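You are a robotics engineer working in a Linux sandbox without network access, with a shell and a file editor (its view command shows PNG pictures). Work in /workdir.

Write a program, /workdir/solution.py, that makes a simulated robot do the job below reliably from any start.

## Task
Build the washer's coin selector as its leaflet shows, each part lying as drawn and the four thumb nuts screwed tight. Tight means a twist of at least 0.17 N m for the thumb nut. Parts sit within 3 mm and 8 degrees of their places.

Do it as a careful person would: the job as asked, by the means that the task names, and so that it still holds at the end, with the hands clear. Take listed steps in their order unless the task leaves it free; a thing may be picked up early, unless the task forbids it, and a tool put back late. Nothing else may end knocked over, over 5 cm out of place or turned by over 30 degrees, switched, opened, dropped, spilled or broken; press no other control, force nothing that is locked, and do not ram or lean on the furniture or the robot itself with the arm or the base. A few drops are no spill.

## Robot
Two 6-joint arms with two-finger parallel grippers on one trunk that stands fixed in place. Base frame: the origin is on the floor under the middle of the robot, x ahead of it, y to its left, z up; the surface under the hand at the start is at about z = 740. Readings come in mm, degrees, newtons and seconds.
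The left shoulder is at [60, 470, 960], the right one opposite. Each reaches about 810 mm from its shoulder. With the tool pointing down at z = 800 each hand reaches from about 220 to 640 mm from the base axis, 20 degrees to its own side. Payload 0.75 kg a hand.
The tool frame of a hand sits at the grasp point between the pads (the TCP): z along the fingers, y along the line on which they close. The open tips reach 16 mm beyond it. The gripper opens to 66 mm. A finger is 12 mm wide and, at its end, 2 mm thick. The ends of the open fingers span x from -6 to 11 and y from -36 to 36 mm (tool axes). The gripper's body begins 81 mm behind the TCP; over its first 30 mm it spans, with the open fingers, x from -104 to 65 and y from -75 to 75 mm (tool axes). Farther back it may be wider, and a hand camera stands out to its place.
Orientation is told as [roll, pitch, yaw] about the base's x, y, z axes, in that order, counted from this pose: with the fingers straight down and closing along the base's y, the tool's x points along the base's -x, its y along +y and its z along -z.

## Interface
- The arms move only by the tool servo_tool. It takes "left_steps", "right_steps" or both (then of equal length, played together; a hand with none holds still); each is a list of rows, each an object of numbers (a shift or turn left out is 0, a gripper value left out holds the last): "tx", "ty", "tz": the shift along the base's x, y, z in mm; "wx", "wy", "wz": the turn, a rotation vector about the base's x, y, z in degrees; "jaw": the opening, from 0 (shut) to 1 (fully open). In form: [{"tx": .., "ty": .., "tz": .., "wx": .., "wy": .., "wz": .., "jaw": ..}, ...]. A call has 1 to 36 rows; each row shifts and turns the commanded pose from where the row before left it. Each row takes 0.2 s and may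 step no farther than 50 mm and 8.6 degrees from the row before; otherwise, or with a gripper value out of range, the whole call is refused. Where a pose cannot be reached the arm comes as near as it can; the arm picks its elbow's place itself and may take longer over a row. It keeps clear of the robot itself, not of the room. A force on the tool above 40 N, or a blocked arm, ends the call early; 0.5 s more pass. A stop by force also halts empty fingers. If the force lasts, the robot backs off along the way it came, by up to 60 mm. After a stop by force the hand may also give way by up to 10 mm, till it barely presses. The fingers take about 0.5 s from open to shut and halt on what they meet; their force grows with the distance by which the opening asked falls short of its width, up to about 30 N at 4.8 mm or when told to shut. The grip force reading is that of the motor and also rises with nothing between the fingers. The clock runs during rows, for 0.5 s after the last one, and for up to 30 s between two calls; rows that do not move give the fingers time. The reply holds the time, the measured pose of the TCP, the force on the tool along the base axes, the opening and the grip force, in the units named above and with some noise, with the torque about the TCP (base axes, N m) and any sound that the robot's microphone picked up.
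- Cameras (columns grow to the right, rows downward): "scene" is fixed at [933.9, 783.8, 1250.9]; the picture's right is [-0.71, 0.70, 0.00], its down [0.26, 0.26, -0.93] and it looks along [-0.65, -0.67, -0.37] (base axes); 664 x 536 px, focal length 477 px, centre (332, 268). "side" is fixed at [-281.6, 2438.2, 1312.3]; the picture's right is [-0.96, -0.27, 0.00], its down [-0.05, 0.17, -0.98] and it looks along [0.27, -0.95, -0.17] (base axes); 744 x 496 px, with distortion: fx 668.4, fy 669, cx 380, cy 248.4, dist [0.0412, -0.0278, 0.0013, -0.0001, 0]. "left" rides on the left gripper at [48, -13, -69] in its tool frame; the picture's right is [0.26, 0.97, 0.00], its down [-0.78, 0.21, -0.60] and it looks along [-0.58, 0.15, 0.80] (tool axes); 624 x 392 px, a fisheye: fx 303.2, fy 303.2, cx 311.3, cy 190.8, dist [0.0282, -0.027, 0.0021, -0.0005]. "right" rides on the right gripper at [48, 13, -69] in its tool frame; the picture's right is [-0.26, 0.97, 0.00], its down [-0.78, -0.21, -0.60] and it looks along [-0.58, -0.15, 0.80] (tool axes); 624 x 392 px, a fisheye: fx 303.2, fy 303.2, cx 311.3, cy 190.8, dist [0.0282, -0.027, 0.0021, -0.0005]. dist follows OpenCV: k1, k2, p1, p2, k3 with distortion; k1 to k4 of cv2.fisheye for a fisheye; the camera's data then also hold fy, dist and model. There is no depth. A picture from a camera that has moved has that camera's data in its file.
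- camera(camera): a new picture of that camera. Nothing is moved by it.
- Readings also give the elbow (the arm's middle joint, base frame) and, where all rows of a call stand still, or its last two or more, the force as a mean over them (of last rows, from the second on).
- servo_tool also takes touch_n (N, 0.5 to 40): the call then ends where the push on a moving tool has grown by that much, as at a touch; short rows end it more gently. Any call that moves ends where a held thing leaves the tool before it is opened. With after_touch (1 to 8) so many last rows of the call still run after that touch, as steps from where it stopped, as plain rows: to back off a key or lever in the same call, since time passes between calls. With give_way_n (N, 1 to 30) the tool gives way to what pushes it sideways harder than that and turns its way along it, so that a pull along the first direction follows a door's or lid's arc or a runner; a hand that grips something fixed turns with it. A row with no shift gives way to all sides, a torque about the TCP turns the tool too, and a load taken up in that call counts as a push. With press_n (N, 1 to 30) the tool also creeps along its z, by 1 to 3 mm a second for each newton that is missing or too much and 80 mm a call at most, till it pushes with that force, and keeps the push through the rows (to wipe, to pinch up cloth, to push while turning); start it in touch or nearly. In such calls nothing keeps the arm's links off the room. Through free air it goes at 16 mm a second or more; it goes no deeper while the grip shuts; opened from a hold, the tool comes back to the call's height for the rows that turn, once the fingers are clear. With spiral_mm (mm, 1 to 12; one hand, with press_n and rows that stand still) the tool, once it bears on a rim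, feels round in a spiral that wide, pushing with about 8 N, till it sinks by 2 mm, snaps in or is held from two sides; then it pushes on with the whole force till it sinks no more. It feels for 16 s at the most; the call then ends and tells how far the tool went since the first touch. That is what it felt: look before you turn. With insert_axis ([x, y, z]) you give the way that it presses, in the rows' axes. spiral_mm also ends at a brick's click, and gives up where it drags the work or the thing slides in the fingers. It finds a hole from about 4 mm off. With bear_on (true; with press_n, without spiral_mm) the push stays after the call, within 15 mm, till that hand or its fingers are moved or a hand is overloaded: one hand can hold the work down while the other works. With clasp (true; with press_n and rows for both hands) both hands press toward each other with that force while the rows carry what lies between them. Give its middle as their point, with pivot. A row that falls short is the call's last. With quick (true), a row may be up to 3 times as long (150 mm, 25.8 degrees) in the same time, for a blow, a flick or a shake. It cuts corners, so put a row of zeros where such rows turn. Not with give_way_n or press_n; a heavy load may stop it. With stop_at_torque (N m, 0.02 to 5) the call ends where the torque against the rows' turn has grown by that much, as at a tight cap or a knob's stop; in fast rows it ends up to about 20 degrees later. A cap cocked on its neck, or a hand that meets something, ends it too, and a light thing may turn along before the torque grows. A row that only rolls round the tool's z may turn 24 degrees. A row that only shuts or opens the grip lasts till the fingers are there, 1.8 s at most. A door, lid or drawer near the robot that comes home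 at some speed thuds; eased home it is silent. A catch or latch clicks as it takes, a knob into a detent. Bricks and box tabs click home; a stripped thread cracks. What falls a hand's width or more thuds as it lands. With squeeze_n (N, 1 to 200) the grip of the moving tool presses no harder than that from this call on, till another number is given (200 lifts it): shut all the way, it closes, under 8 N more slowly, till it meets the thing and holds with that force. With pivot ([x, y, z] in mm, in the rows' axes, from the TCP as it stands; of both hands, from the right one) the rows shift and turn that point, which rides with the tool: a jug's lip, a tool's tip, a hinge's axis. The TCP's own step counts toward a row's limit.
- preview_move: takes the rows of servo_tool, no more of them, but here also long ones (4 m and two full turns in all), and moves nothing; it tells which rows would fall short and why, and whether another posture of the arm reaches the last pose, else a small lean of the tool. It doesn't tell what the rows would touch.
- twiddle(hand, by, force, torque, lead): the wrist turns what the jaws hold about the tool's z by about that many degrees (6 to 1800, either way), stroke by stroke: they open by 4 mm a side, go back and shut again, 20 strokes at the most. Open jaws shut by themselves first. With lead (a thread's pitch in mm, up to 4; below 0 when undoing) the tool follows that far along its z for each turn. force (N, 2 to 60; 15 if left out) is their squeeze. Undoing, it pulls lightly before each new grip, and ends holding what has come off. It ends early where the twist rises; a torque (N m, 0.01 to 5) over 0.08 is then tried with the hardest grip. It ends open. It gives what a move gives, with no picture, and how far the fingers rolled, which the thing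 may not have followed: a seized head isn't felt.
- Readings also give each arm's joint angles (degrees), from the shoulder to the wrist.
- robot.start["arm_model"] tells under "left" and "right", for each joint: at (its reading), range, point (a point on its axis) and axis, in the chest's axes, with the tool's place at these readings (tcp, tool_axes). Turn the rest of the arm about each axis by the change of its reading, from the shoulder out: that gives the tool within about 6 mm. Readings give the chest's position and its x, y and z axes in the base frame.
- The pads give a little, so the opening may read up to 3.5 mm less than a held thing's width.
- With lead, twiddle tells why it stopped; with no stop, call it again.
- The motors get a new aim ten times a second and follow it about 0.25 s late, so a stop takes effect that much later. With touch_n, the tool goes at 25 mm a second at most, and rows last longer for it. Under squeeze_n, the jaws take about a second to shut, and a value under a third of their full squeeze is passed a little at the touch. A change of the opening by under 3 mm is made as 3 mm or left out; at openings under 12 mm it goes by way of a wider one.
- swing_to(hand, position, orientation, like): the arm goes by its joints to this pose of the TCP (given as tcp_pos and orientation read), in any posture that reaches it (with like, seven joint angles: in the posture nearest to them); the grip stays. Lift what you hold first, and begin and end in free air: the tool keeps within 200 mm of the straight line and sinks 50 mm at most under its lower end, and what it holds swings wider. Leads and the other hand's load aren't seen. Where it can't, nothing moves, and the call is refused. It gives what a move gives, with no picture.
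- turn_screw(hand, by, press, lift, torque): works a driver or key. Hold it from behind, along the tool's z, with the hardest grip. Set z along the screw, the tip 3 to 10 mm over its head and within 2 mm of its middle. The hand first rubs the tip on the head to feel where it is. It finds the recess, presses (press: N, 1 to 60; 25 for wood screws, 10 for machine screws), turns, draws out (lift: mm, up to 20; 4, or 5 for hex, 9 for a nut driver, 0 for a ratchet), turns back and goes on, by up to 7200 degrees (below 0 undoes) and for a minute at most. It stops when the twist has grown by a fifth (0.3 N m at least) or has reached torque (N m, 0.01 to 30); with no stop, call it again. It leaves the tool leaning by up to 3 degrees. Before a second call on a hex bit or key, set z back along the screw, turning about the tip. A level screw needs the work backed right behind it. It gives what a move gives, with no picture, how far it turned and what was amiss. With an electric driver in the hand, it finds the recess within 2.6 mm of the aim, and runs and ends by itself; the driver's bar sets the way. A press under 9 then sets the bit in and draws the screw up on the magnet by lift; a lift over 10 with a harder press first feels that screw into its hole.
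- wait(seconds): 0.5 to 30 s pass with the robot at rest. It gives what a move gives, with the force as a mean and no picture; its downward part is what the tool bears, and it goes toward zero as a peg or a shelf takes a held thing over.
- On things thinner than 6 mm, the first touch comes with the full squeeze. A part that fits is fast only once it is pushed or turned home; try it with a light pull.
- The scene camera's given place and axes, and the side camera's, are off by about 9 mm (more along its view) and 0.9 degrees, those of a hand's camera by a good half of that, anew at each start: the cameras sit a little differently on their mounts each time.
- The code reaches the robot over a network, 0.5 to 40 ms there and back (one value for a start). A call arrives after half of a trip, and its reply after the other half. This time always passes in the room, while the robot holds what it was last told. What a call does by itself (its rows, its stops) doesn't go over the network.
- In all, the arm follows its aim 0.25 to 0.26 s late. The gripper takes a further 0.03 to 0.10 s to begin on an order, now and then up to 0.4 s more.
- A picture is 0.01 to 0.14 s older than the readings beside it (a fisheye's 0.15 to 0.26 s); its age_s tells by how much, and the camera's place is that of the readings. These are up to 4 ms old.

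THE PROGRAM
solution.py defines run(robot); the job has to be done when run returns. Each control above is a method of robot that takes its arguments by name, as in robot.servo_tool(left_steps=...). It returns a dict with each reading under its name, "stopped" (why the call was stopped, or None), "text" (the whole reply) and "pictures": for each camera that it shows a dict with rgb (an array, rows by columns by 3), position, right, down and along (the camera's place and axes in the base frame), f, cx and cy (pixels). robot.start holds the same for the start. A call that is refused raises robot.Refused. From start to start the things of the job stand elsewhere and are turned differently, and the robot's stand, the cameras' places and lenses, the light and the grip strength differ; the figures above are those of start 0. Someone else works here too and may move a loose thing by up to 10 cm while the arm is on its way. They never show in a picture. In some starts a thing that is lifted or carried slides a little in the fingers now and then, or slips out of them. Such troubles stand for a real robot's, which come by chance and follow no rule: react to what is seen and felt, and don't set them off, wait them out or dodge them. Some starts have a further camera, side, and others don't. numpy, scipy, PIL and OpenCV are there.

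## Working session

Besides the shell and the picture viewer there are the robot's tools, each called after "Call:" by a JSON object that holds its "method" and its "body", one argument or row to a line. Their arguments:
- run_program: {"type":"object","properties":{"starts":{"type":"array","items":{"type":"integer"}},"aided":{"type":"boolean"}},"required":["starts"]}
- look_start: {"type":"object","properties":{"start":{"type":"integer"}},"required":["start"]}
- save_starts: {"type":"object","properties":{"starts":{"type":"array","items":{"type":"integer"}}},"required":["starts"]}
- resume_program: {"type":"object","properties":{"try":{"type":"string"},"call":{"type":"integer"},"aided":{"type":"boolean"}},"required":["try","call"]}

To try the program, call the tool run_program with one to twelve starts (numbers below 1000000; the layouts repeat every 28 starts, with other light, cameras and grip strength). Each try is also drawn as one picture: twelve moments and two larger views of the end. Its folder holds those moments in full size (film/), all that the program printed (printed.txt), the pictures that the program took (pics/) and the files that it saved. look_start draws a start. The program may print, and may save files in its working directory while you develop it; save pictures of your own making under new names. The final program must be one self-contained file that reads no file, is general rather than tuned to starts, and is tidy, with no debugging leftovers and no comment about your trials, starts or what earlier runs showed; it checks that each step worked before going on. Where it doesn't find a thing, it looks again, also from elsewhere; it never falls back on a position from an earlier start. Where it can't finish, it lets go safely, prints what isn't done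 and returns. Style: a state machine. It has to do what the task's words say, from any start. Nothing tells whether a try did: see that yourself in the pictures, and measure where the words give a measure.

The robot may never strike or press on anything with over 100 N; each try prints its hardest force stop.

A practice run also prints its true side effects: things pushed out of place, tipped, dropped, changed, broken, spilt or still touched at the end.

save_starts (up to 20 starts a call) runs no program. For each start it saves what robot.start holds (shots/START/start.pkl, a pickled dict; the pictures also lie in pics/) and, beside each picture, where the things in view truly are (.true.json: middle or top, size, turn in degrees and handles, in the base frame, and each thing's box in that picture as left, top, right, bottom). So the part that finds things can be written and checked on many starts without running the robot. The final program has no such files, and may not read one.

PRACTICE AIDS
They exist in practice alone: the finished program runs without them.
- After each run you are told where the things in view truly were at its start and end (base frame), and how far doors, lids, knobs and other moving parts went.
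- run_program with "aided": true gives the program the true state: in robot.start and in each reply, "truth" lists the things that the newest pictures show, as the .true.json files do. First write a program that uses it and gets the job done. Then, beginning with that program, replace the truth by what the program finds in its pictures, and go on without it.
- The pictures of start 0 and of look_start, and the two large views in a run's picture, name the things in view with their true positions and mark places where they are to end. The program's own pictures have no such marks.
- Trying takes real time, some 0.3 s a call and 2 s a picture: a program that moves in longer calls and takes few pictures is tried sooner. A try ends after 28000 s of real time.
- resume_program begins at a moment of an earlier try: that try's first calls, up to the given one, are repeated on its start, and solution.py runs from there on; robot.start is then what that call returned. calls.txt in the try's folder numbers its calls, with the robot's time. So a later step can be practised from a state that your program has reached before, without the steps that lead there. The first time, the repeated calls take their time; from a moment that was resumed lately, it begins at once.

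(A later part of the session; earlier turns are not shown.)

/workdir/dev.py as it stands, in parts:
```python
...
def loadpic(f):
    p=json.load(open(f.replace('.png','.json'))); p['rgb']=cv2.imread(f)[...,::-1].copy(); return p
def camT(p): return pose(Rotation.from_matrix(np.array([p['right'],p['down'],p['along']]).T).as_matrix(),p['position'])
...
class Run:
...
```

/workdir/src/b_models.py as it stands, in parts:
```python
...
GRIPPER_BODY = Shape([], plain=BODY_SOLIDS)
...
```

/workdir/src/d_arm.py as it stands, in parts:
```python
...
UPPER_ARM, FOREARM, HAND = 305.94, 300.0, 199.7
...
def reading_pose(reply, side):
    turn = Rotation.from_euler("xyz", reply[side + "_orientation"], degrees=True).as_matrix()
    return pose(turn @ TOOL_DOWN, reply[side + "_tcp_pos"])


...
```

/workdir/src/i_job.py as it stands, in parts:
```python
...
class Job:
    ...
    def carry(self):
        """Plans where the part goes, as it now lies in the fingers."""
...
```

```bash
cd /workdir && tail -22 runs/030_start2/calls.txt | cut -c1-400; tail -12 runs/030_start14/notes.txt | cut -c1-300
```

```text
329 482.3 s swing_to
330 483.8 s servo_tool
331 486.5 s servo_tool
332 487.2 s swing_to
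333 488.8 s servo_tool
334 491.4 s servo_tool
335 492.2 s swing_to
336 493.8 s servo_tool
337 496.4 s servo_tool
338 497.2 s swing_to
339 498.7 s servo_tool
340 501.4 s servo_tool
341 502.1 s swing_to
342 503.7 s servo_tool
343 506.3 s servo_tool
344 507.1 s swing_to
345 508.6 s servo_tool
346 511.3 s servo_tool
347 512.4 s swing_to
348 514.9 s servo_tool
349 516.0 s swing_to
350 518.5 s servo_tool
[440]    >> servo_tool right hand out of reach, approached as far as the arm can: row 2 (row 2: the arm would meet the robot's body; short by 4.0 mm and 0.0 degrees)
[440] hindered it found no way there; nothing moved
[440] == hindered lever right
[440] == finish lever right
[442]    >> servo_tool right hand out of reach, approached as far as the arm can: row 3 (row 3: the arm would meet the robot's body; short by 5.0 mm and 0.0 degrees)
[442] hindered it found no way there; nothing moved
[442] == hindered lever right
[442] == finish lever right
[444]    >> servo_tool right hand out of reach, approached as far as the arm can: row 3 (row 3: the arm would meet the robot's body; short by 5.0 mm and 0.0 degrees)
[444] hindered it found no way there; nothing moved
[444] == hindered lever right
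[444] == finish lever right
```

```bash
cd /workdir && cat q.py; python3 q.py 030_start2 308 320 | cut -c1-330; python3 q.py 030_start14 402 412 | cut -c1-330; python3 dg.py 030_start14 | cut -c1-1500
```

```text
from dev import *
r=Run('runs/'+sys.argv[1]); a,b=int(sys.argv[2]),int(sys.argv[3])
for n in range(a,b+1):
    if n not in r.calls: continue
    name,_,k,q=r.calls[n]
    if name=='camera': print(n,'camera'); continue
    s='left' if 'left_steps' in k or k.get('hand')=='left' else 'right'
    rows=k.get(s+'_steps'); o={a:b for a,b in k.items() if not a.endswith('_steps') and a not in('like','position','orientation','hand')}
    tot={a:round(sum(x.get(a,0) for x in rows),1) for a in ('tx','ty','tz','wx','wy','wz')} if rows else ''
    print(n,name,len(rows) if rows else '',[v for v in tot.values()] if tot else '',o,'->',q[s+'_tcp_pos'],q[s+'_joint angles'],q[s+'_force'],q[s+'_grip_width'],q['time_s'],q['stopped'] or '')
308 swing_to   {} -> [634.6, -139.3, 760.3] [24.0, 65.6, 0.0, 43.6, 26.7, 49.4, 112.8] [23.9, 11.9, -7.3] 26.0 439.4 
309 swing_to   {} -> [635.5, -138.6, 759.8] [24.1, 65.7, 0.0, 43.6, 26.7, 48.9, 112.6] [-16.6, -8.0, 6.9] 26.4 440.1 
310 camera
311 servo_tool 1 [0, 0, 0, 0, 0, 0] {'squeeze_n': 200.0} -> [635.5, -137.9, 758.8] [24.1, 65.9, 0.0, 43.4, 26.9, 48.8, 112.4] [-10.7, -6.6, 6.8] 13.0 441.6 
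312 servo_tool 5 [3.7, -2.1, 48.6, 0.4, -0.9, -0.5] {} -> [634.8, -138.7, 784.1] [24.2, 63.2, 0.0, 43.7, 25.5, 51.4, 114.3] [15.5, 6.5, -7.9] 13.0 443.2 
313 camera
314 servo_tool 36 [-165.3, 72.4, 56.3, -70.8, -36.7, 149.9] {} -> [472.4, -65.6, 848.8] [50.0, 47.0, 0.0, 58.9, -17.7, 67.2, -6.0] [8.7, 9.9, -4.6] 13.0 451.8 
315 servo_tool 36 [-149.2, 71.1, 3.3, -109.8, -15.4, 150.0] {} -> [326.2, 5.4, 855.0] [78.2, 43.1, 0.0, 81.7, -64.4, 64.9, -136.3] [3.1, 12.4, -5.6] 13.0 459.5 
316 servo_tool 9 [-15.9, 8.5, -86.9, -12.0, -2.4, 10.3] {} -> [310.8, 11.8, 790.9] [80.6, 51.2, 0.0, 82.3, -71.7, 62.7, -139.9] [-2.2, -10.5, 5.3] 13.0 461.7 
317 swing_to   {} -> [310.7, 12.1, 790.9] [80.6, 51.2, 0.0, 82.3, -71.8, 62.7, -139.7] [0.3, 1.8, -0.5] 13.0 462.5 
318 servo_tool 5 [0.1, 0.0, 31.1, 0.6, -0.2, -0.2] {} -> [310.5, 13.3, 813.0] [80.6, 48.4, 0.0, 82.8, -70.6, 63.3, -142.0] [3.0, 11.8, -8.3] 13.0 464.0 
319 servo_tool 10 [-0.2, 0.7, -45.9, -0.7, 0.3, 0.7] {} -> [310.7, 12.9, 791.4] [80.6, 51.2, 0.0, 82.4, -71.9, 62.5, -139.8] [-2.3, -10.5, 6.2] 13.0 466.6 
320 swing_to   {} -> [310.7, 13.1, 791.3] [80.6, 51.2, 0.0, 82.3, -71.9, 62.5, -139.8] [0.4, 0.6, -0.8] 13.0 467.4 
402 camera
403 swing_to   {} -> [635.6, -428.8, 786.8] [6.0, 42.0, 0.0, 84.7, -12.6, 26.6, 15.4] [-1.4, -0.4, 1.2] 66.0 588.3 
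404 swing_to   {} -> [628.6, -423.7, 767.1] [6.5, 43.7, 0.0, 85.6, -12.7, 25.0, 15.8] [2.7, -0.6, 4.1] 66.0 589.1 
405 camera
406 servo_tool 1 [0, 0, 0, 0, 0, 0] {'squeeze_n': 200.0} -> [628.3, -423.4, 766.6] [6.5, 43.7, 0.0, 85.7, -12.5, 24.9, 15.5] [0.4, 0.3, 5.1] 56.9 591.1 
407 servo_tool 5 [5.4, 1.4, 47.2, 0.2, -1.7, -0.0] {} -> [626.1, -423.9, 791.1] [6.6, 40.7, 0.0, 85.7, -11.4, 28.7, 14.3] [3.4, -0.5, -7.9] 56.9 592.6 
408 camera
409 servo_tool 36 [-256.9, 398.3, 36.3, -73.3, -1.1, 134.6] {} -> [375.7, -27.5, 845.1] [66.9, 38.4, 0.0, 83.0, -46.3, 54.1, -61.2] [-4.4, -11.9, 1.6] 56.9 601.2 
410 servo_tool 15 [-41.7, 94.6, -61.3, -12.4, -6.1, 20.0] {} -> [333.7, 64.8, 828.3] [75.9, 52.4, 0.0, 62.3, -50.3, 61.7, -80.3] [-4.7, -13.4, 2.9] 56.9 603.9 
411 swing_to   {} -> [333.7, 64.9, 828.0] [75.9, 52.5, 0.0, 62.3, -50.3, 61.7, -80.2] [1.3, 3.1, -0.8] 56.9 604.7 
412 servo_tool 5 [0.3, 0.9, 34.5, 0.9, -0.2, -0.2] {} -> [333.3, 64.0, 848.6] [75.9, 50.4, 0.0, 61.9, -49.0, 63.5, -82.5] [2.8, 6.8, -7.1] 56.9 606.3 
030_start14 (444) SURVEY SEARCHx3 |84 roller R4/5 p-3 C.84 |122 shortr R1/0 p-3 C.91 |156 longra R20/20 seen0.07 SEARCH |164 longra R20/20 p-4 C.87 |201 anvil R0/0 p-4 C.85 |238 magnet R12/13 p-3 C.64(z0.9,xy0.5,a11) C.62(z0.9,xy0.4,a11) C.62(z0.8,xy0.5,a11) [276! not home] |276 magnet R>14/13 SLID SET_DOW |295 magnet R15/15 SLID p-2(1.6) p-2 C.51(z0.7,xy0.9,a4) |334 wedge R0/0 p-4 C.83 |371 switch R0/0 p-4 C.85 |396 lever R>25/43 SET_DOW [410 servo_tool right hand out of reach, approached as far as the arm can: ro] HINDERE SET_DOW [413 servo_tool right hand out of reach, approached as far as the arm can: ro] HINDERE SET_DOW [416 servo_tool right hand out of reach, approached as far as the arm can: ro] HINDERE SET_DOW [419 servo_tool right hand out of reach, approached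 as far as the arm can: ro] HINDERE SET_DOW [422 servo_tool right hand out of reach, approached as far as the arm can: ro] HINDERE SET_DOW [425 servo_tool right hand out of reach, approached as far as the arm can: ro] HINDERE SET_DOW [428 servo_tool right hand out of reach, approached as far as the arm can: ro] HINDERE SET_DOW [431 servo_tool right hand out of reach, approached as far as the arm can: ro] HINDERE SET_DOW [434 servo_tool right hand out of reach, approached as far as the arm can: ro] HINDERE SET_DOW [437 servo_tool right hand out of reach, approached as far as the arm can: ro] HINDERE SET_DOW [440 servo_tool right hand out of reach, approached as far as the arm can: ro] HINDERE FINISH [442 servo_to
```

View /workdir/runs/030_start2/film.png

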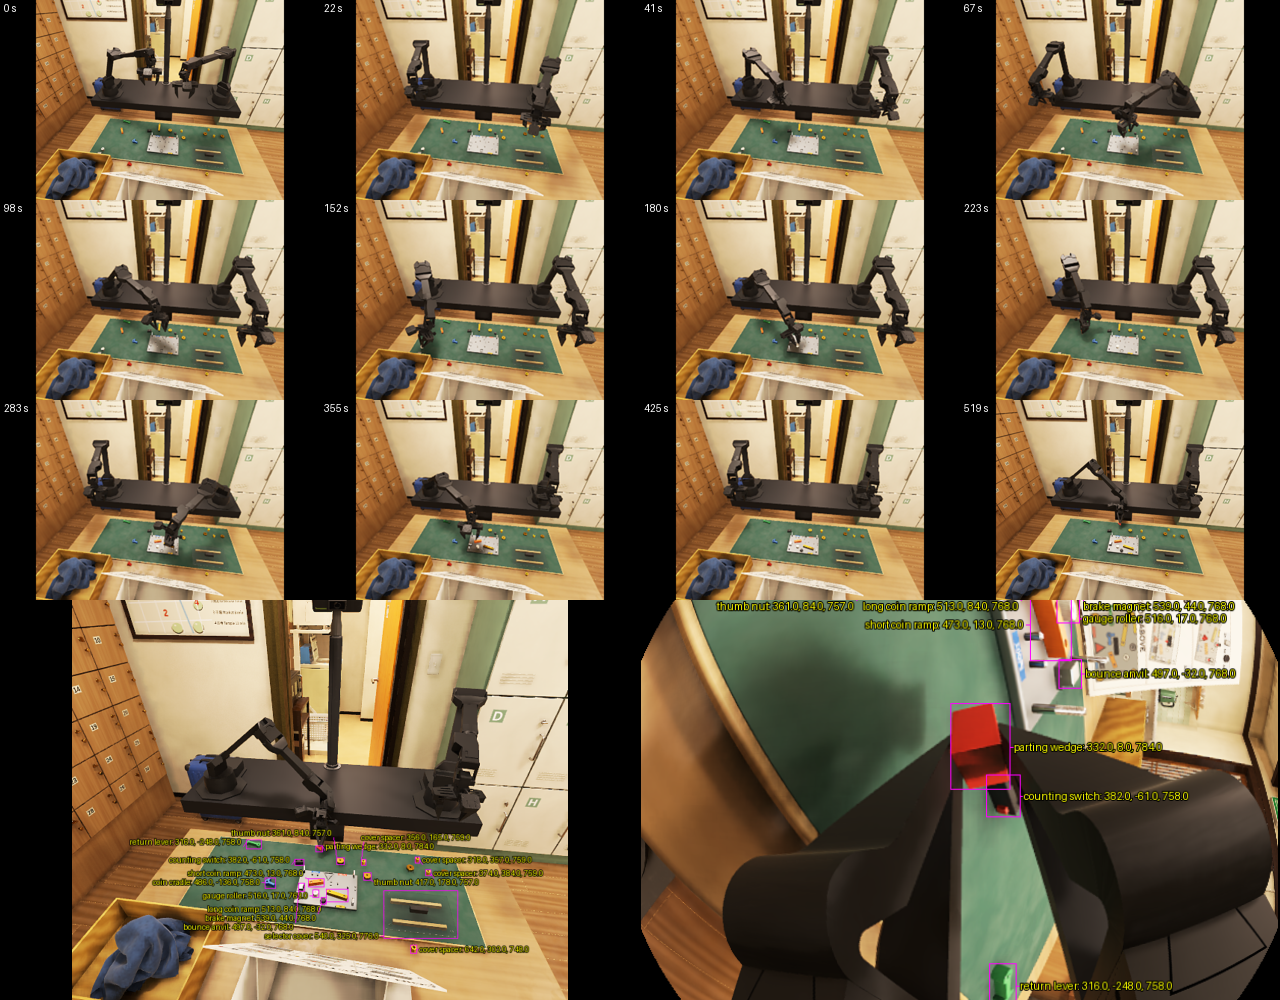

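```bash
cd /workdir && cat dev.py | head -70; python3 - <<'E'
from dev import *
for run,n in (('030_start2',316),('030_start2',319),('030_start14',410),('030_start14',413)):
    r=Run('runs/'+run); q=r.calls[n][3]
    T=reading_pose(q,'right'); print(run,n,T[:3,3],'z',T[:3,2],'x',T[:3,0],'wrist',T[:3,3]-HAND*T[:3,2],'elbow',q['right_elbow'])
    P=carry(T,GRIPPER_BODY.corners); print(' min x',P[P[:,0].argmin()], P[np.argsort(P[:,0]+P[:,2]*.3)[:4]])
    print(q['text'][-300:])
E
```

```text
"""exec the sources into this namespace + drawing helpers"""
import glob as _g, pickle, json, time, sys, glob
from scipy.optimize import least_squares
for _f in sorted(_g.glob('/workdir/src/*.py')): exec(compile(open(_f).read(),_f,'exec'))
np.set_printoptions(precision=2,suppress=True,linewidth=200)
def save(f,im): cv2.imwrite(f,np.ascontiguousarray(im[...,::-1]))
def loadpic(f):
    p=json.load(open(f.replace('.png','.json'))); p['rgb']=cv2.imread(f)[...,::-1].copy(); return p
def camT(p): return pose(Rotation.from_matrix(np.array([p['right'],p['down'],p['along']]).T).as_matrix(),p['position'])
def overlay(pic,items,z=2,crop=None,size=None,text=None,r=1.0):
    if crop is not None:
        (u,v),half=crop;z=size/(2*half);o=np.array([u-half,v-half])
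        im=cv2.warpAffine(pic.rgb,np.array([[z,0,-o[0]*z],[0,z,-o[1]*z]]),(size,size),flags=cv2.INTER_CUBIC)
    else:
        o=np.array([-.5+.5/z]*2);im=cv2.resize(pic.rgb,None,fx=z,fy=z,interpolation=cv2.INTER_CUBIC)
    for shape,T in items:
        _,px,_,sil=pic.trace(shape,T)
        for p,s in zip(px,sil): cv2.circle(im,tuple(int(a) for a in (p-o)*z*16),int(16*r),(255,0,255) if s else (0,255,255),-1,cv2.LINE_AA,4)
    im=np.ascontiguousarray(im[::-1,::-1])
    if text:
        for i,l in enumerate(text.split('\n')): cv2.putText(im,l,(3,13+14*i),0,.45,(0,0,0),3);cv2.putText(im,l,(3,13+14*i),0,.45,(255,255,255),1)
    return im
def sheet(ims,cols,f='/workdir/pics/m1.png'):
    ims=list(ims);ims+=[ims[0]*0]*(-len(ims)%cols);save(f,np.vstack([np.hstack(ims[i:i+cols]) for i in range(0,len(ims),cols)]))
def note(*a): print(*[f"{x:.2f}" if isinstance(x,(float,np.floating)) else x for x in a])
def keep(*a,**k): pass
class Run:
    def __init__(s,d):
        s.log=pickle.load(open(d+'/log.pkl','rb'));s.calls={e[1]:e for e in s.log if e[0]!='keep'};s.keeps=[e for e in s.log if e[0]=='keep']
    def data(s,n):
        p=dict(s.calls[n][3]['pic']);p['rgb']=cv2.imdecode(p['rgb'],1);return p
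    def picture(s,k):
        p=Picture(s.data(k[3]),k[4],[(fingers(round(k[6])),k[5],1.)]);p.tool=k[5];p.opening=k[6];p.data=s.data(k[3]);return p
    def items(s,k): return [(PLATE if n=='plate' else [q for q in KINDS if q.name==n][0].shape,T) for n,T in k[7]]
class Still:
    def __init__(s,n): s.start=pickle.load(open(f'/workdir/shots/{n}/start.pkl','rb'))
def checkpoint(*a): pass
def load_state(d,n=None,start=0):
    import io
    S=pickle.load(open(f'/workdir/runs/{d}/states.pkl','rb'));n=max(k for k in S if n is None or k<=n)
    back=dict([((k.name,"kind"),k) for k in KINDS]+[((k.name,"seat",i),T) for k in KINDS for i,T in enumerate(k.seats)])
    class U(pickle.Unpickler):
        def persistent_load(self,p): return None if p[0]=="robot" else globals()[p[1]] if p[0]=="class" else p[1] if p[0]=="reply" else back[p]
    return U(io.BytesIO(S[n])).load()
030_start2 316 [310.8  11.8 790.9] z [ 0.86 -0.   -0.52] x [0.03 1.   0.05] wrist [139.89  11.87 894.2 ] elbow [104.1, -202.0, 1100.9]
 min x [132.35 -28.27 862.99] [[132.35 -28.27 862.99]
 [134.63  40.59 866.73]
 [183.59  -9.42 779.57]
 [184.85  28.51 781.62]]
ht hand out of reach, approached as far as the arm can: row 8 (row 8: the arm would meet the robot's body; short by 11.0 mm and 0.0 degrees)
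right joints allow a turn about the tool's z of: [0.0, -30.0]
chest position: [0.0, 0.2, 959.8]
chest axes: [[1.0, 0.0, 0.0], [0.0, 1.0, 0.0], [0.0, 0.0, 1.0]]
030_start2 319 [310.7  12.9 791.4] z [ 0.85  0.   -0.52] x [0.03 1.   0.06] wrist [139.96  12.29 894.98] elbow [104.0, -203.0, 1101.9]
 min x [132.44 -27.76 863.64] [[132.44 -27.76 863.64]
 [134.61  41.1  867.61]
 [183.51  -8.51 780.2 ]
 [184.7   29.41 782.39]]
t hand out of reach, approached as far as the arm can: row 9 (row 9: the arm would meet the robot's body; short by 12.0 mm and 0.0 degrees)
right joints allow a turn about the tool's z of: [10.0, -30.0]
chest position: [0.0, 0.2, 959.8]
chest axes: [[1.0, 0.0, 0.0], [0.0, 1.0, 0.0], [0.0, 0.0, 1.0]]
030_start14 410 [333.7  64.8 828.3] z [ 0.7   0.02 -0.71] x [ 0.71 -0.01  0.7 ] wrist [192.97  60.29 969.91] elbow [127.0, -204.1, 1095.8]
 min x [169.81  89.02 934.14] [[173.38  39.49 834.58]
 [173.04  87.47 835.77]
 [199.51  39.94 823.89]
 [199.17  87.93 825.08]]
and out of reach, approached as far as the arm can: row 11 (row 11: the arm would meet the robot's body; short by 4.0 mm and 0.0 degrees)
right joints allow a turn about the tool's z of: [250.0, -90.0]
chest position: [0.1, -0.1, 960.0]
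chest axes: [[1.0, 0.0, 0.0], [0.0, 1.0, 0.0], [0.0, 0.0, 1.0]]
030_start14 413 [334.3  68.6 829.6] z [ 0.7   0.03 -0.71] x [ 0.71 -0.01  0.7 ] wrist [193.83  62.24 971.4 ] elbow [127.0, -203.1, 1093.9]
 min x [170.45  91.1  935.87] [[173.53  90.31 837.49]
 [174.14  42.34 835.94]
 [199.64  90.99 826.77]
 [200.25  43.02 825.22]]
 hand out of reach, approached as far as the arm can: row 2 (row 2: the arm would meet the robot's body; short by 4.0 mm and 0.0 degrees)
right joints allow a turn about the tool's z of: [250.0, -90.0]
chest position: [0.1, -0.1, 960.0]
chest axes: [[1.0, 0.0, 0.0], [0.0, 1.0, 0.0], [0.0, 0.0, 1.0]]
```

View /workdir/start0/pics/000_scene.png

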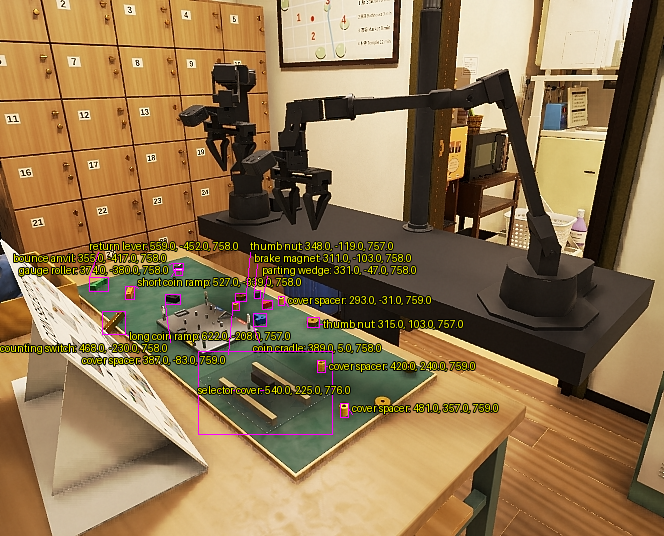

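View /workdir/start0/pics/000_side.png

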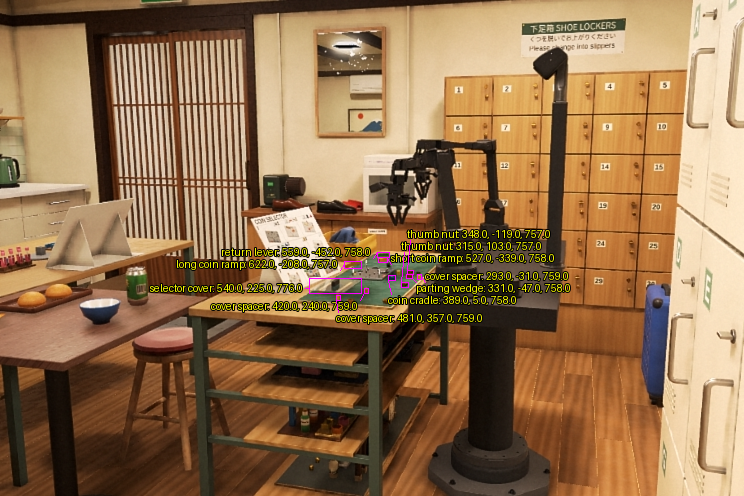

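```bash
cd /workdir && python3 - <<'E'
from dev import *
p=loadpic('start0/pics/000_scene.png'); T=camT(p)
def at(px,z):
    w=T[:3,:3]@np.array([(px[0]-p['cx'])/p['f'],(px[1]-p['cy'])/p['f'],1]); return T[:3,3]+w*(z-T[2,3])/w[2]
for z in (825,833,840):
    print(z,[at(px,z).round() for px in ((568,338),(198,219),(655,283),(418,228))])
print([at((560,382),z).round() for z in (760,770,780)])
E
grep -c . runs/030_start24/notes.txt; python3 dg.py 030_start24 030_start12 | cut -c1-3000
```

```text
825 [array([114., 545., 825.]), array([ 183., -616.,  825.]), array([-281.,  585.,  825.]), array([-251.,  -47.,  825.])]
833 [array([130., 550., 833.]), array([ 197., -590.,  833.]), array([-258.,  589.,  833.]), array([-229.,  -31.,  833.])]
840 [array([143., 554., 840.]), array([ 210., -567.,  840.]), array([-238.,  592.,  840.]), array([-210.,  -17.,  840.])]
[array([157., 559., 760.]), array([172., 564., 770.]), array([188., 568., 780.])]
464
030_start24 (482) SURVEY [71! aside nut [579.71  19.72 758.61] 5.31] s0.4 SET_DOW |95 roller R15/15 seen0.07 SEARCHx2 |109 roller R>20/37 seen0.32 SEARCH |117 roller R5/5 p-4 C.80 |149 shortr R10/10 p-4 C.91 |177 longra R20/20 p-5 C.87 |216 anvil L>17/15 [226! give up hold] |228 anvil L>4/1 [237! give up hold] |239 anvil L>15/16 [248! give up hold] |250 anvil L>5/1 SET_DOW |275 anvil R0/0 [285 swing_to stopped (right hand): the force on the tool passed its limit at] [286! give up hold] |288 anvil R15/15 [296 swing_to stopped (right hand): the force on the tool passed its limit at] [297! give up hold] |299 anvil R15/14 [308! give up hold] |310 anvil R0/2 SLIDx3 SET_DOW |333 anvil R0/0 SLIDx2 [352 swing_to stopped (right hand): the force on the tool passed its limit at] [355 swing_to stopped (right hand): the force on the tool passed its limit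 at] [358 swing_to stopped (right hand): the force on the tool passed its limit at] [361 swing_to stopped (right hand): the force on the tool passed its limit at] [363 swing_to stopped (right hand): the force on the tool passed its limit at] p38(16.4) p38(22.0) [369 swing_to stopped (right hand): the force on the tool passed its limit at] [372 swing_to stopped (right hand): the force on the tool passed its limit at] [375 swing_to stopped (right hand): the force on the tool passed its limit at] [383 swing_to stopped (right hand): the force on the tool passed its limit at] P38(15.9) P38(19.0) [388 swing_to stopped (right hand): the force on the tool passed its limit at] [389 swing_to stopped (right hand): the force on the tool passed its limit at] [392 swing_to stopped (right hand): the force on the tool passed its limit at] [395 swing_to stopped (right hand): the force on the tool passed its limit at] [398 swing_to stopped (right hand): the force on the tool passed its limit at] [401 swing_to stopped (right hand): the force on the tool passed its limit at] [403 swing_to stopped (right hand): the force on the tool passed its limit at] P37(16.3) [405 servo_tool the right tool went since the first touch: [-1.5, -1.7, 0.0]] P38(16.5) [410 swing_to stopped (right hand): the force on the tool passed its limit at] [413 swing_to stopped (right hand): the force on the tool passed its limit at] [416 swing_to stopped (right hand): the force on the tool passed its limit at] [419 swing_to stopped (right hand): the force on the tool passed its limit at] [422 swing_to stopped (right hand): the force on the tool passed its limit at] [424 swing_to stopped (right hand): the force on the tool passed its limit at] P38(15.7) P38(17.5) [430 swing_to stopped (right hand): the force on the tool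 passed its limit at] s0.5 SET_DOW HINDERE SET_DOW HINDERE SET_DOW HINDERE SET_DOW HINDERE SET_DOW HINDERE SET_DOW HINDERE SET_DOW HINDERE SET_DOW HINDERE SET_DOW HINDERE SET_DOW HINDERE SET_DOW HINDERE FINISH HINDERE FINISH HINDERE FINISH 

030_start12 (476) SURVEY |71 roller R24/25 p-4 C.85 |108 shortr R20/20 p-5 C.93 |142 longra L>25/27 SET_DOW |165 longra L10/10 p-4 C.91 |193 anvil R15/15 p-4 C.87 |229 magnet R35/35 seen0.49 p-1(2.1) p-1(3.1) P-2(1.5) P-2(2.5) P-1(2.6) [298 servo_tool the right tool went since the first touch: [0.0, -0.4, -0.3]] P-1(3.0) P-1(2.3) P-1(3.0) P-2(2.2) P-2(3.9) P-2(1.2) [353 servo_tool the right tool went since the first touch: [-0.3, 0.1, -0.4]] P-2(2.2) P-1(1.2) P-2(1.8) P-2(3.2) P-2(4.5) SET_DOW |401 magnet L15/15 p-4 C.67(z-1.1,xy0.2,a4) |436 wedge L>41/37 GRIP0/23 [446! give up hold] |448 wedge L>40/46 seen0.08 SEARCH MAKE_WA [456! no plan wedge [689.67  30.83 747.06] 0.08] SEARCH MAKE_WA [460! no plan wedge [689.76  30.68 747.43] 0.20] SEARCH MAKE_WA [464! no plan wedge [690.28  30.12 747.06] 0.20] SEARCH MAKE_WA [468! no plan wedge [689.71  30.91 747.45] 0.17] SEARCH MAKE_WA [472! no plan wedge [690.64  29.67 747.02] 0.13] SEARCH MAKE_WA [476! no plan wedge [689.74  30.76 747.29] 0.09] FINISH 
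```

```bash
cd /workdir && cat vk.py; grep -E "found|plan|== search" runs/030_start24/notes.txt | head -40 | cut -c1-200; echo; grep -E "found|== search" runs/030_start17/notes.txt | head -40 | cut -c1-200;  python3 dg.py 030_start17 | cut -c1-3000
```

```text
"""vk.py run:from-to:tag ... crops of kept pictures"""
from dev import *
ims=[];R={}
for a in sys.argv[1:]:
    d,rng,tag=a.split(':');lo,_,hi=rng.partition('-');r=R.setdefault(d,None) or Run('runs/'+d);R[d]=r
    for k in r.keeps:
        if int(lo)<=k[2]<=int(hi or lo) and k[1] in tag.split(','):
            p=r.picture(k);it=r.items(k);S,T=it[0];c=T[:3,3];ims.append(overlay(p,it,crop=(p.project(c),(min(S.reach,100)+8)*303/np.linalg.norm(c-p.eye)),size=300,text=f'{k[2]} {k[1]}',r=.8))
sheet(ims,min(5,len(ims)));print(len(ims))
[71]   found nut 0.82 [579.71  19.72 758.61] tilt 0.53
[71]   found nut 0.83 [348.08 336.12 758.36] tilt 0.08
[71]   found nut 0.78 [291.85 250.02 758.08] tilt 0.23
[71]   found spacer 0.80 [411.73  79.24 758.77] tilt 0.16
[71]   found long ramp 0.82 [353.2  -88.43 757.71] tilt 0.56
[71]   found nut 0.85 [317.27  40.91 757.42] tilt 0.44
[71]   found spacer 0.79 [396.65 235.39 758.95] tilt 0.26
[71]   found short ramp 0.72 [ 603.7  -449.2   758.32] tilt 0.49
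[71]   found spacer 0.77 [445.52 164.07 758.93] tilt 0.60
[71]   found spacer 0.80 [406.13 366.83 758.94] tilt 0.16
[71]   found switch 0.75 [ 665.97 -233.7   746.98] tilt 0.05
[71]   found cover 0.72 [540.17 225.95 776.9 ] tilt 0.26
[71]   found magnet 0.87 [ 641.06 -174.56  746.82] tilt 0.34
[71]   found wedge 0.69 [ 388.21 -303.22  757.43] tilt 0.76
[71]   found roller 0.75 [ 612.45 -415.69  758.21] tilt 0.23
[71]   found lever 0.66 [ 388.27 -419.08  757.71] tilt 0.32
[71]   found cradle 0.73 [ 304.16 -282.87  758.19] tilt 0.66
[71]   found anvil 0.61 [545.97 227.29 758.36] tilt 0.09
[95]   plan roller right cost 0.93 seat leans 15.11 14.95 width 18 [ 612.45 -415.69  758.21]
[99] == search roller right
[105] == search roller right
[109]   found roller 0.48 [ 504.16 -497.59  758.68] tilt 81.47
[109]   plan roller right cost 12.13 relay leans 20.00 37.47 width 18 [ 504.16 -497.59  758.68]
[111] == search roller right
[117]   found roller 0.73 [ 538.81 -347.95  758.42] tilt 0.32
[117]   plan roller right cost 0.17 seat leans 4.99 5.34 width 18 [ 538.81 -347.95  758.42]
[149]   plan short ramp right cost 0.46 seat leans 10.01 9.91 width 12 [ 603.7  -449.2   758.32]
[177]   plan long ramp right cost 2.00 seat leans 20.01 20.12 width 12 [353.2  -88.43 757.71]
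[216]   plan anvil left cost 17.17 relay leans 16.99 14.95 width 14 [545.97 227.29 758.36]
[228]   plan anvil left cost 17.94 relay leans 4.30 0.51 width 14 [541.87 216.76 761.45]
[239]   plan anvil left cost 15.48 relay leans 15.00 15.66 width 14 [544.23 202.29 763.07]
[250]   plan anvil left cost 23.17 relay leans 4.70 0.72 width 14 [541.79 207.83 763.53]
[275]   plan anvil right cost 1.80 seat leans 0.00 0.08 width 22 [312.67 -32.05 758.  ]
[288]   plan anvil right cost 5.34 seat leans 15.00 14.87 width 22 [319.89 -26.67 759.  ]
[299]   plan anvil right cost 7.29 seat leans 15.20 14.45 width 22 [321.68 -17.05 760.1 ]
[310]   plan anvil right cost 10.54 seat leans 0.02 2.45 width 14 [322.46 -19.53 759.71]
[333]   plan anvil right cost 10.50 seat leans 0.00 0.09 width 14 [315.09 -25.8  758.  ]
[436] hindered it found no way there; nothing moved
[440] hindered it found no way there; nothing moved
[444] hindered it found no way there; nothing moved

[71]   found short ramp 0.76 [ 320.32 -245.52  757.91] tilt 0.20
[71]   found wedge 0.73 [318.3  114.17 758.07] tilt 0.23
[71]   found spacer 0.79 [379.03 325.85 758.63] tilt 0.56
[71]   found spacer 0.86 [317.63  62.3  758.85] tilt 0.69
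[71]   found nut 0.77 [ 339.77 -101.22  758.06] tilt 0.19
[71]   found nut 0.70 [355.77 480.88 757.53] tilt 0.36
[71]   found long ramp 0.72 [ 376.19 -158.34  758.3 ] tilt 0.98
[71]   found cradle 0.73 [335.06   2.34 757.66] tilt 0.31
[71]   found nut 0.75 [362.64 161.28 757.72] tilt 0.38
[71]   found nut 0.71 [299.46 406.04 757.57] tilt 0.39
[71]   found roller 0.81 [ 482.12 -348.28  758.19] tilt 0.28
[71]   found magnet 0.82 [623.6   24.7  746.19] tilt 3.60
[71]   found anvil 0.68 [420.58 505.71 751.34] tilt 34.04
[71]   found lever 0.67 [ 345.69 -301.2   757.84] tilt 0.61
[71]   found cover 0.61 [532.71 321.45 775.61] tilt 0.87
[71]   found spacer 0.60 [277.49 140.16 756.89] tilt 3.50
[71] == search  right
[75]   found switch 0.66 [ 633.73 -169.64  747.04] tilt 88.67
[75] == search  right
[79]   found spacer 0.48 [ 405.02 -264.9   757.83] tilt 91.02
[82] == search magnet left
[88]   found magnet 0.83 [643.64 -69.6  746.47] tilt 0.35
[323] == search anvil right
[330] == search anvil left
[334]   found anvil 0.48 [365.7   53.54 757.55] tilt 0.08
[367] == search anvil right
[373]   found anvil 0.60 [ 437.43 -344.09  757.03] tilt 0.26
[817] == search spacer right
[823]   found spacer 0.63 [ 395.97 -289.01  757.32] tilt 89.96
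[825] == search spacer right
[831]   found spacer 0.56 [ 393.46 -287.4   758.19] tilt 89.97
[852] == search spacer right
[858] == search spacer right
[862] == search spacer right
[906] == search spacer right
[910] == search spacer right
[954] == search spacer right
[958] == search spacer right
[962] == search spacer right
[967] == search spacer left
030_start17 (1092) SURVEY SEARCHx2 [79! aside magnet [623.6   24.7  746.19] 13.34] seen0.13 SEARCH |88 roller R25/25 p-5 C.80 |126 shortr R15/15 p0(1.0) p-0(0.8) P-2 C.90 |180 longra R35/35 p-0(2.6) p-0(2.7) P-0(1.9) P0(2.9) P-5 C.87 |257 anvil L>25/9 |260 anvil L>40/38 GRIP0/14 [270! give up hold] |272 anvil L>21/40 |274 anvil L>27/22 GRIP0/14 [284! give up hold] |286 anvil L>41/18 GRIP0/14 [296! give up hold] |298 anvil L>23/20 |300 anvil L>4/1 SLID SET_DOW |320 anvil R10/10 seen0.27 SEARCHx2 |334 anvil R10/10 seen0.46 SLIDx3 SET_DOW |365 anvil R10/10 seen0.38 SEARCH |373 anvil R10/10 SLIDx2 P-6 C.28(z2.3,xy1.4,a4) C.34(z1.6,xy0.5,a3) |432 magnet R35/35 [440 swing_to stopped (right hand): the force on the tool passed its limit at] [441! give up hold] |443 magnet R36/38 [457 swing_to stopped (right hand): the force on the tool passed its limit at] [458! give up hold] |460 magnet R35/38 p-2 C.67(z-0.8,xy0.6,a4) |492 wedge L0/0 p-4 C.79 |527 switch R>22/8 SET_DOW |547 switch R>17/51 SET_DOW |566 switch R5/5 p-4 C.71 |603 lever R>15/15 SET_DOW |622 lever L0/0 p-5 C.72 |651 cradle L0/0 p-2 C.84 |688 spacer L0/0 p-4 C.76 |719 spacer L1/2 p-8 C.70 |757 spacer R5/4 p-4 C.58 |796 spacer R>40/37 near0.43 SLID SET_DOW |815 spacer R20/20 seen0.13 SEARCH |823 spacer R>40/38 seen0.37 SEARCH |831 spacer R>35/43 seen0.46 SET_DOW |850 spacer R20/20 seen0.20 SEARCHx20 FINISH 
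```

```bash
cd /workdir && python3 vk.py 030_start24:216-226:seen,near 030_start17:257-270:seen,near 030_start17:300-334:seen,load 030_start17:365-432:seen,check
```

```text
16
```

View /workdir/pics/m1.png

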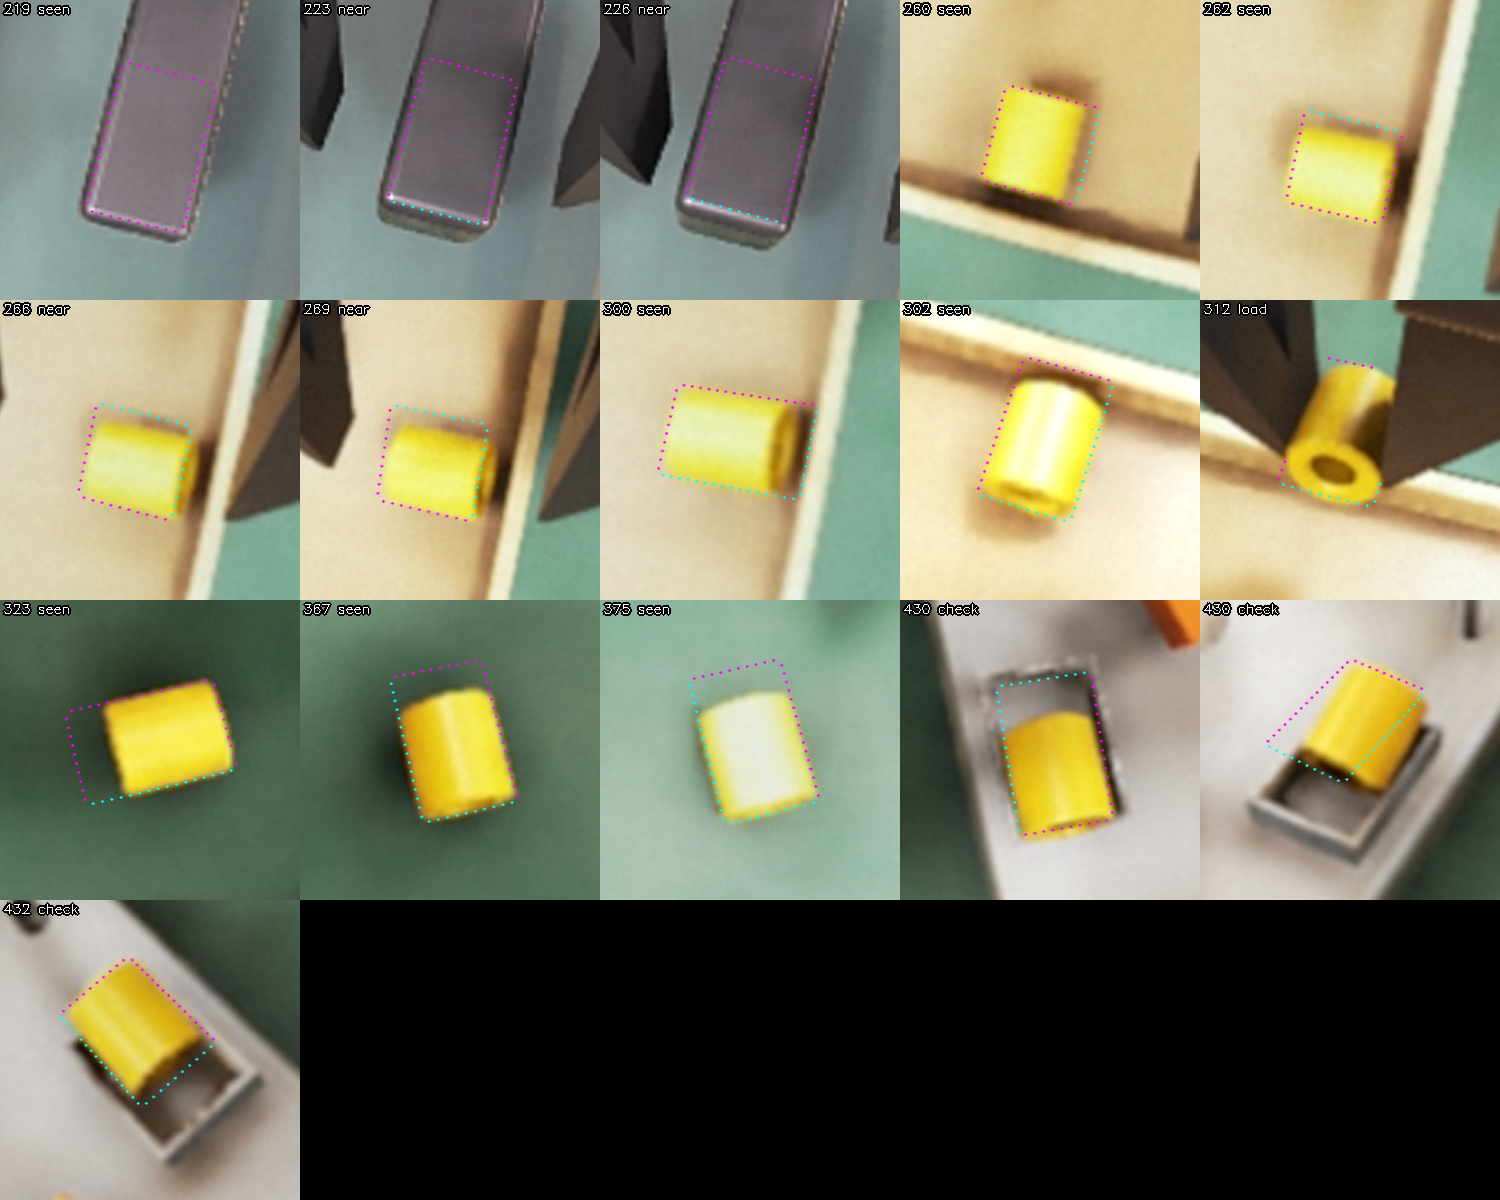

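```bash
cd /workdir && python3 dg.py 030_start1 030_start21 030_start4 | grep -v -E "^030_start1[247]" | cut -c1-3800
```

```text
030_start1 (1488) SURVEY |71 roller R5/5 p-3 C.71 |105 shortr R0/0 seen0.43 p-5 C.90 |130 longra R20/20 p-5 C.87 |167 anvil R15/19 p-4 C.88 |195 magnet R14/15 p-3 C.71(z0.6,xy1.1,a8) C.75(z0.4,xy1.0,a8) C.72(z0.3,xy0.9,a7) [233! not home] |233 magnet R>17/9 GRIP21/16 [243! give up hold] |245 magnet R14/15 |247 magnet R>16/5 |249 magnet R>13/8 |252 magnet R>14/18 |254 magnet R>15/15 |256 magnet R19/16 |258 magnet R>21/5 |260 magnet R>13/9 |262 magnet R>17/20 SLID SET_DOW |282 magnet R15/15 P-2 C.69(z0.3,xy1.2,a8) C.73(z0.1,xy1.1,a8) C.69(z-0.2,xy1.0,a8) [327! not home] |327 magnet R>19/13 SET_DOW |347 magnet R15/15 P-3 C.74(z-0.0,xy0.5,a6) |402 wedge L30/29 p-5 C.89 |440 switch R0/0 p-5 C.78 |472 lever R25/25 p-4 C.76 |506 cradle R>20/10 SET_DOW |525 cradle R>36/43 SET_DOW |547 cradle R5/5 p-3 C.82 |575 spacer L0/0 p-6 C.75 |610 spacer R1/1 p-6 C.66 |642 spacer R15/15 p-5 C.64 |676 spacer L20/19 SLID p-5 P-4 C.70 INSPECT |736 cover L30/29 p-8 C.55 |774 nut R0/0 p-4 C.77 [806! stroke right 288 0.38] TURN_NUx8 TQ [893! nip -0.05 friction 0.08 max 0.29] [910! nip -0.05 friction 0.08 max 0.32] |912 nut L>6/5 SET_DOW |932 nut L0/0 p1(0.4) SLID p-3 P-4 C.79 [975! stroke left 288 0.37] TURN_NUx8 TQ [1056! nip -0.09 friction 0.05 max 0.38] [1066! nip -0.09 friction 0.05 max 0.25] |1068 nut R5/5 p2(0.2) p2(1.3) P2(1.0) P2(1.1) P-2 C.72 [1135! stroke right 288 0.40] TURN_NUx8 TQ [1216! nip -0.08 friction 0.04 max 0.27] [1225! nip -0.08 friction 0.04 max 0.27] |1227 nut L19/19 p-5 C.80 [1262! stroke left 112 30.14] TURN_NUx21 TQ [1463! nip -0.23 friction -0.04 max 0.31] [1477! nip -0.23 friction -0.04 max 0.41] INSPECT FINISH 




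030_start21 (1390) SURVEY |71 roller R4/5 p-5 C.73 |109 shortr R0/0 p-1(0.9) p-9 C.87 |145 longra R>35/35 near0.36 near0.37 SET_DOW |170 longra R15/15 p-11 C.82 |208 anvil R0/0 [219 servo_tool stopped in row 5 (right hand): the held thing left the tool; ] SLIPPED [219! slipped] SEARCH |227 anvil R0/0 p-2(0.7) p-5 C.79 |263 magnet R14/13 [266 servo_tool stopped in row 4 (right hand): the force on the tool passed i] HINDERE [269 servo_tool stopped in row 5 (right hand): the force on the tool passed i] HINDERE |272 magnet R17/20 near0.38 [282 swing_to stopped (right hand): the force on the tool passed its limit at] [283 swing_to stopped (right hand): the force on the tool passed its limit at] [284! give up hold] [286 servo_tool right hand out of reach, approached as far as the arm can: ro] |286 magnet R>16/13 [287 servo_tool right hand out of reach, approached as far as the arm can: ro] [289 servo_tool right hand out of reach, approached as far as the arm can: ro] SLID SET_DOW |311 magnet R15/15 p-2 C.66(z-1.6,xy0.7,a6) |348 wedge R0/0 p-5 C.84 |382 switch R5/4 p-5 C.82 |416 lever R>23/11 SET_DOW |435 lever L5/5 p-5 C.76 |470 cradle R10/10 p-4 C.82 |508 spacer L0/0 p-5 C.74 |540 spacer R0/0 s0.5x3 p-5 C.70 |575 spacer L20/20 p-1(0.7) p-10 C.58 |615 spacer R35/35 p-10 C.50(z-2.4,xy1.9,a3) INSPECT Ianvi.84(z-1.1,xy0.8,a4) |664 cover L30/30 p-5 C.57 |702 nut R0/0 p-5 C.79 [740! stroke right 288 0.10] TURN_NUx8 TQ [818! nip -0.02 friction 0.06 max 0.32] [828! nip -0.02 friction 0.06 max 0.32] |830 nut L0/0 p-2(2.0) p-9 C.79 [871! stroke left 288 0.14] TURN_NUx8 TQ [961! nip -0.11 friction 0.04 max 0.27] [974! nip -0.11 friction 0.04 max 0.32] |976 nut R4/5 p-3 C.83(z8.2,xy1.5,a2) [1014! stroke right 288 0.17] TURN_NUx8 TQ [1101! nip 2.22 friction 0.01 max 0.27] [1115! nip 2.22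 friction 0.01 max 0.29] |1117 nut L20/20 p-1(0.4) p-10 C.78 [1148! stroke left 112 30.14] TURN_NUx19 [1299! doubt nut 0.41] C.73(z0.5,xy0.5,a3) [1304! stroke left 96 30.14] TURN_NUx3 TQ [1364! nip -0.23 friction 0.07 max 0.24] [1379! nip -0.23 friction 0.07 max 0.30] INSPECT FINISH 

030_start4 (1358) SURVEY SEARCH |75 roller R34/35 p-7 C.76 |112 shortr R30/30 p-5 C.94 |140 longra L28/25 p-4 C.82 |180 anvil R25/25 p-6 C.87 |212 magnet L10/10 p-2(0.7) p-4 C.59(z-0.4,xy0.8,a5) |249 wedge L0/0 p-2 C.74 |286 switch R>35/23 SET_DOW |307 switch L0/0 p-5 C.73 |342 lever R>0/0 SET_DOW |362 lever L0/0 p-5 C.70 |394 cradle L0/0 p-3 C.81 |425 spacer L0/0 p-3 C.67 |450 spacer L0/0 p-4 C.66 |487 spacer L4/4 p-4 C.66 |521 spacer L>35/42 SET_DOW |540 spacer L20/20 p6(5.5) p1(5.9) P-28 C.68 INSPECT Ianvi.77(z-1.3,xy1.1,a4) |606 cover L0/0 p-4 [630 servo_tool stopped in row 12 (left hand): the force on the tool passed i] C.60 |636 nut L0/0 p-4 C.75 [670! stroke left 288 0.38] TURN_NUx8 TQ [750! nip -0.02 friction 0.07 max 0.37] [751 servo_tool left hand out of reach, approached as far as the arm can: row] [761! nip -0.02 friction 0.07 max 0.39] [762 servo_tool left hand out of reach, approached as far as the arm can: row] |763 nut L0/0 p1(1.5) p-0(2.7) P-4 C.65(z4.3,xy0.7,a3) [815! stroke left 288 0.35] TURN_NUx6 [898! nip -0.47 friction 0.04 max 0.07] TURN_NUx2 TQ [926! nip -0.65 friction 0.04 max 0.34] [939! nip -0.65 friction 0.04 max 0.42] |941 nut L5/5 p-4 C.58(z3.2,xy1.1,a3) [975! stroke left 288 0.36] TURN_NUx3 [1001! doubt nut 1.61] C.58(z2.2,xy1.4,a4) [1006! stroke left 288 0.36] TURN_NUx3 [1052! doubt nut -0.79] C.68(z0.9,xy0.6,a3) [1057! stroke left 288 0.36] TURN_NUx2 [1099! nip -0.74 friction 0.07 max 0.02] TURN_NU TQ [1121! nip 0.18 friction 0.07 max 0.34] [1132! nip 0.18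 friction 0.07 max 0.39] |1134 nut L>14/17 |1137 nut L>8/19 |1139 nut L>10/9 SLID SET_DOW |1159 nut L20/20 s0.5 p-2(5.8) s0.5 p-2 C.16(z1.5,xy0.7,a0) C.16(z1.9,xy1.0,a1) C.17(z0.8,xy0.4,a0) [1202! not home] SEARCH |1208 nut L26/23 near0.39 SLIDx6 p-5 C.32 [1251! stroke left 104 29.92] TURN_NU [1258! doubt nut 6.00] C.66(z-3.4,xy0.4,a3) [1263! stroke left 104 29.91] TURN_NU [1276! doubt nut -3.37] C.72(z-3.6,xy0.2,a3) [1281! stroke left 104 29.91] TURN_NU [1295! doubt nut -3.66] C.34(z0.6,xy0.2,a11) C.38(z-1.4,xy1.0,a6) [1302! stroke left 104 29.91] TURN_NU [1309! doubt nut -1.35] C.45(z-1.4,xy0.9,a13) C.44(z-2.2,xy0.9,a6) [1316! stroke left 104 29.91] TURN_NU [1330! doubt nut -1.63] C.36(z1.6,xy0.3,a8) C.40(z-1.3,xy1.3,a7) [1337! stroke left 104 29.91] TURN_NU [1351! doubt nut -1.92] C.35(z-0.2,xy0.4,a11) C.57(z-2.4,xy0.8,a3) FINISH 
```

```bash
cd /workdir && python3 vk.py 030_start1:228-233:check 030_start1:322-327:check 030_start14:271-276:check 030_start14:329-334:check 030_start1:395-402:check; grep -E "CHECK magnet|home" runs/030_start1/notes.txt | sed -n 5,22p | cut -c1-200; sed -n '/^\[2[45][0-9]\]/p' runs/030_start1/notes.txt | grep -E "seen|plan" | cut -c1-200
```

```text
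16
[161] == put_home long ramp right
[162]   home [-0.01  0.22  0.05 -0.55 -0.06 -0.41]
[189] == put_home anvil right
[190]   home [-0.08 -0.15  0.25 -0.82  0.34 -0.33]
[223] == put_home magnet right
[224]   home [-0.    0.21 -0.33  0.13  0.48 -1.12]
[229]   CHECK magnet 2 0.71 [-3.69 -6.63 -1.25  0.58 -0.99  0.57]
[231]   CHECK magnet 3 0.75 [-4.48 -6.18 -0.65  0.53 -0.85  0.37]
[233]   CHECK magnet 4 0.72 [-3.58 -6.   -0.66  0.51 -0.77  0.26]
[233] ! not home
[317] == put_home magnet right
[318]   home [ 0.12  0.01  0.07  0.82  0.53 -0.98]
[323]   CHECK magnet 2 0.69 [-3.02 -6.81 -1.23  0.8  -0.85  0.29]
[325]   CHECK magnet 3 0.73 [-4.8  -6.22 -0.35  0.74 -0.75  0.08]
[327]   CHECK magnet 4 0.69 [-4.84 -5.72 -0.35  0.73 -0.69 -0.16]
[327] ! not home
[396] == put_home magnet right
[397]   home [-0.13 -0.14  0.31  0.56  0.28  0.64]
[245]   plan magnet right cost 5.22 seat leans 14.38 15.49 width 16 [531.99 -56.52 767.35]
[247]   seen 0.56 [23.78  0.28  1.86 -5.19 -5.59  8.93]
[247]   plan magnet right cost 10.46 relay leans 15.68 5.40 width 16 [526.79 -62.11 776.29]
[249]   seen 0.70 [-11.62   1.78  -0.19   4.14   7.71  -1.23]
[249]   plan magnet right cost 10.44 relay leans 13.33 7.55 width 16 [530.93 -54.4  775.06]
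[252]   seen 0.67 [-16.95  16.44   1.89  -0.67  -2.74  -5.44]
[252]   plan magnet right cost 12.11 relay leans 14.04 17.52 width 16 [530.26 -57.14 769.63]
[254]   seen 0.69 [ -5.81 -12.72   3.35   1.45  -0.53   1.9 ]
[254]   plan magnet right cost 11.64 relay leans 14.66 14.95 width 16 [531.7  -57.67 771.53]
[256]   seen 0.57 [11.75 -5.45  1.18  0.36  2.22 -5.31]
[256]   plan magnet right cost 5.43 seat leans 19.49 15.63 width 16 [532.07 -55.45 766.21]
[258]   seen 0.62 [ -2.54 -20.32   0.69  -1.72  -1.7    3.86]
[258]   plan magnet right cost 11.37 relay leans 21.05 4.55 width 16 [530.35 -57.15 770.08]
```

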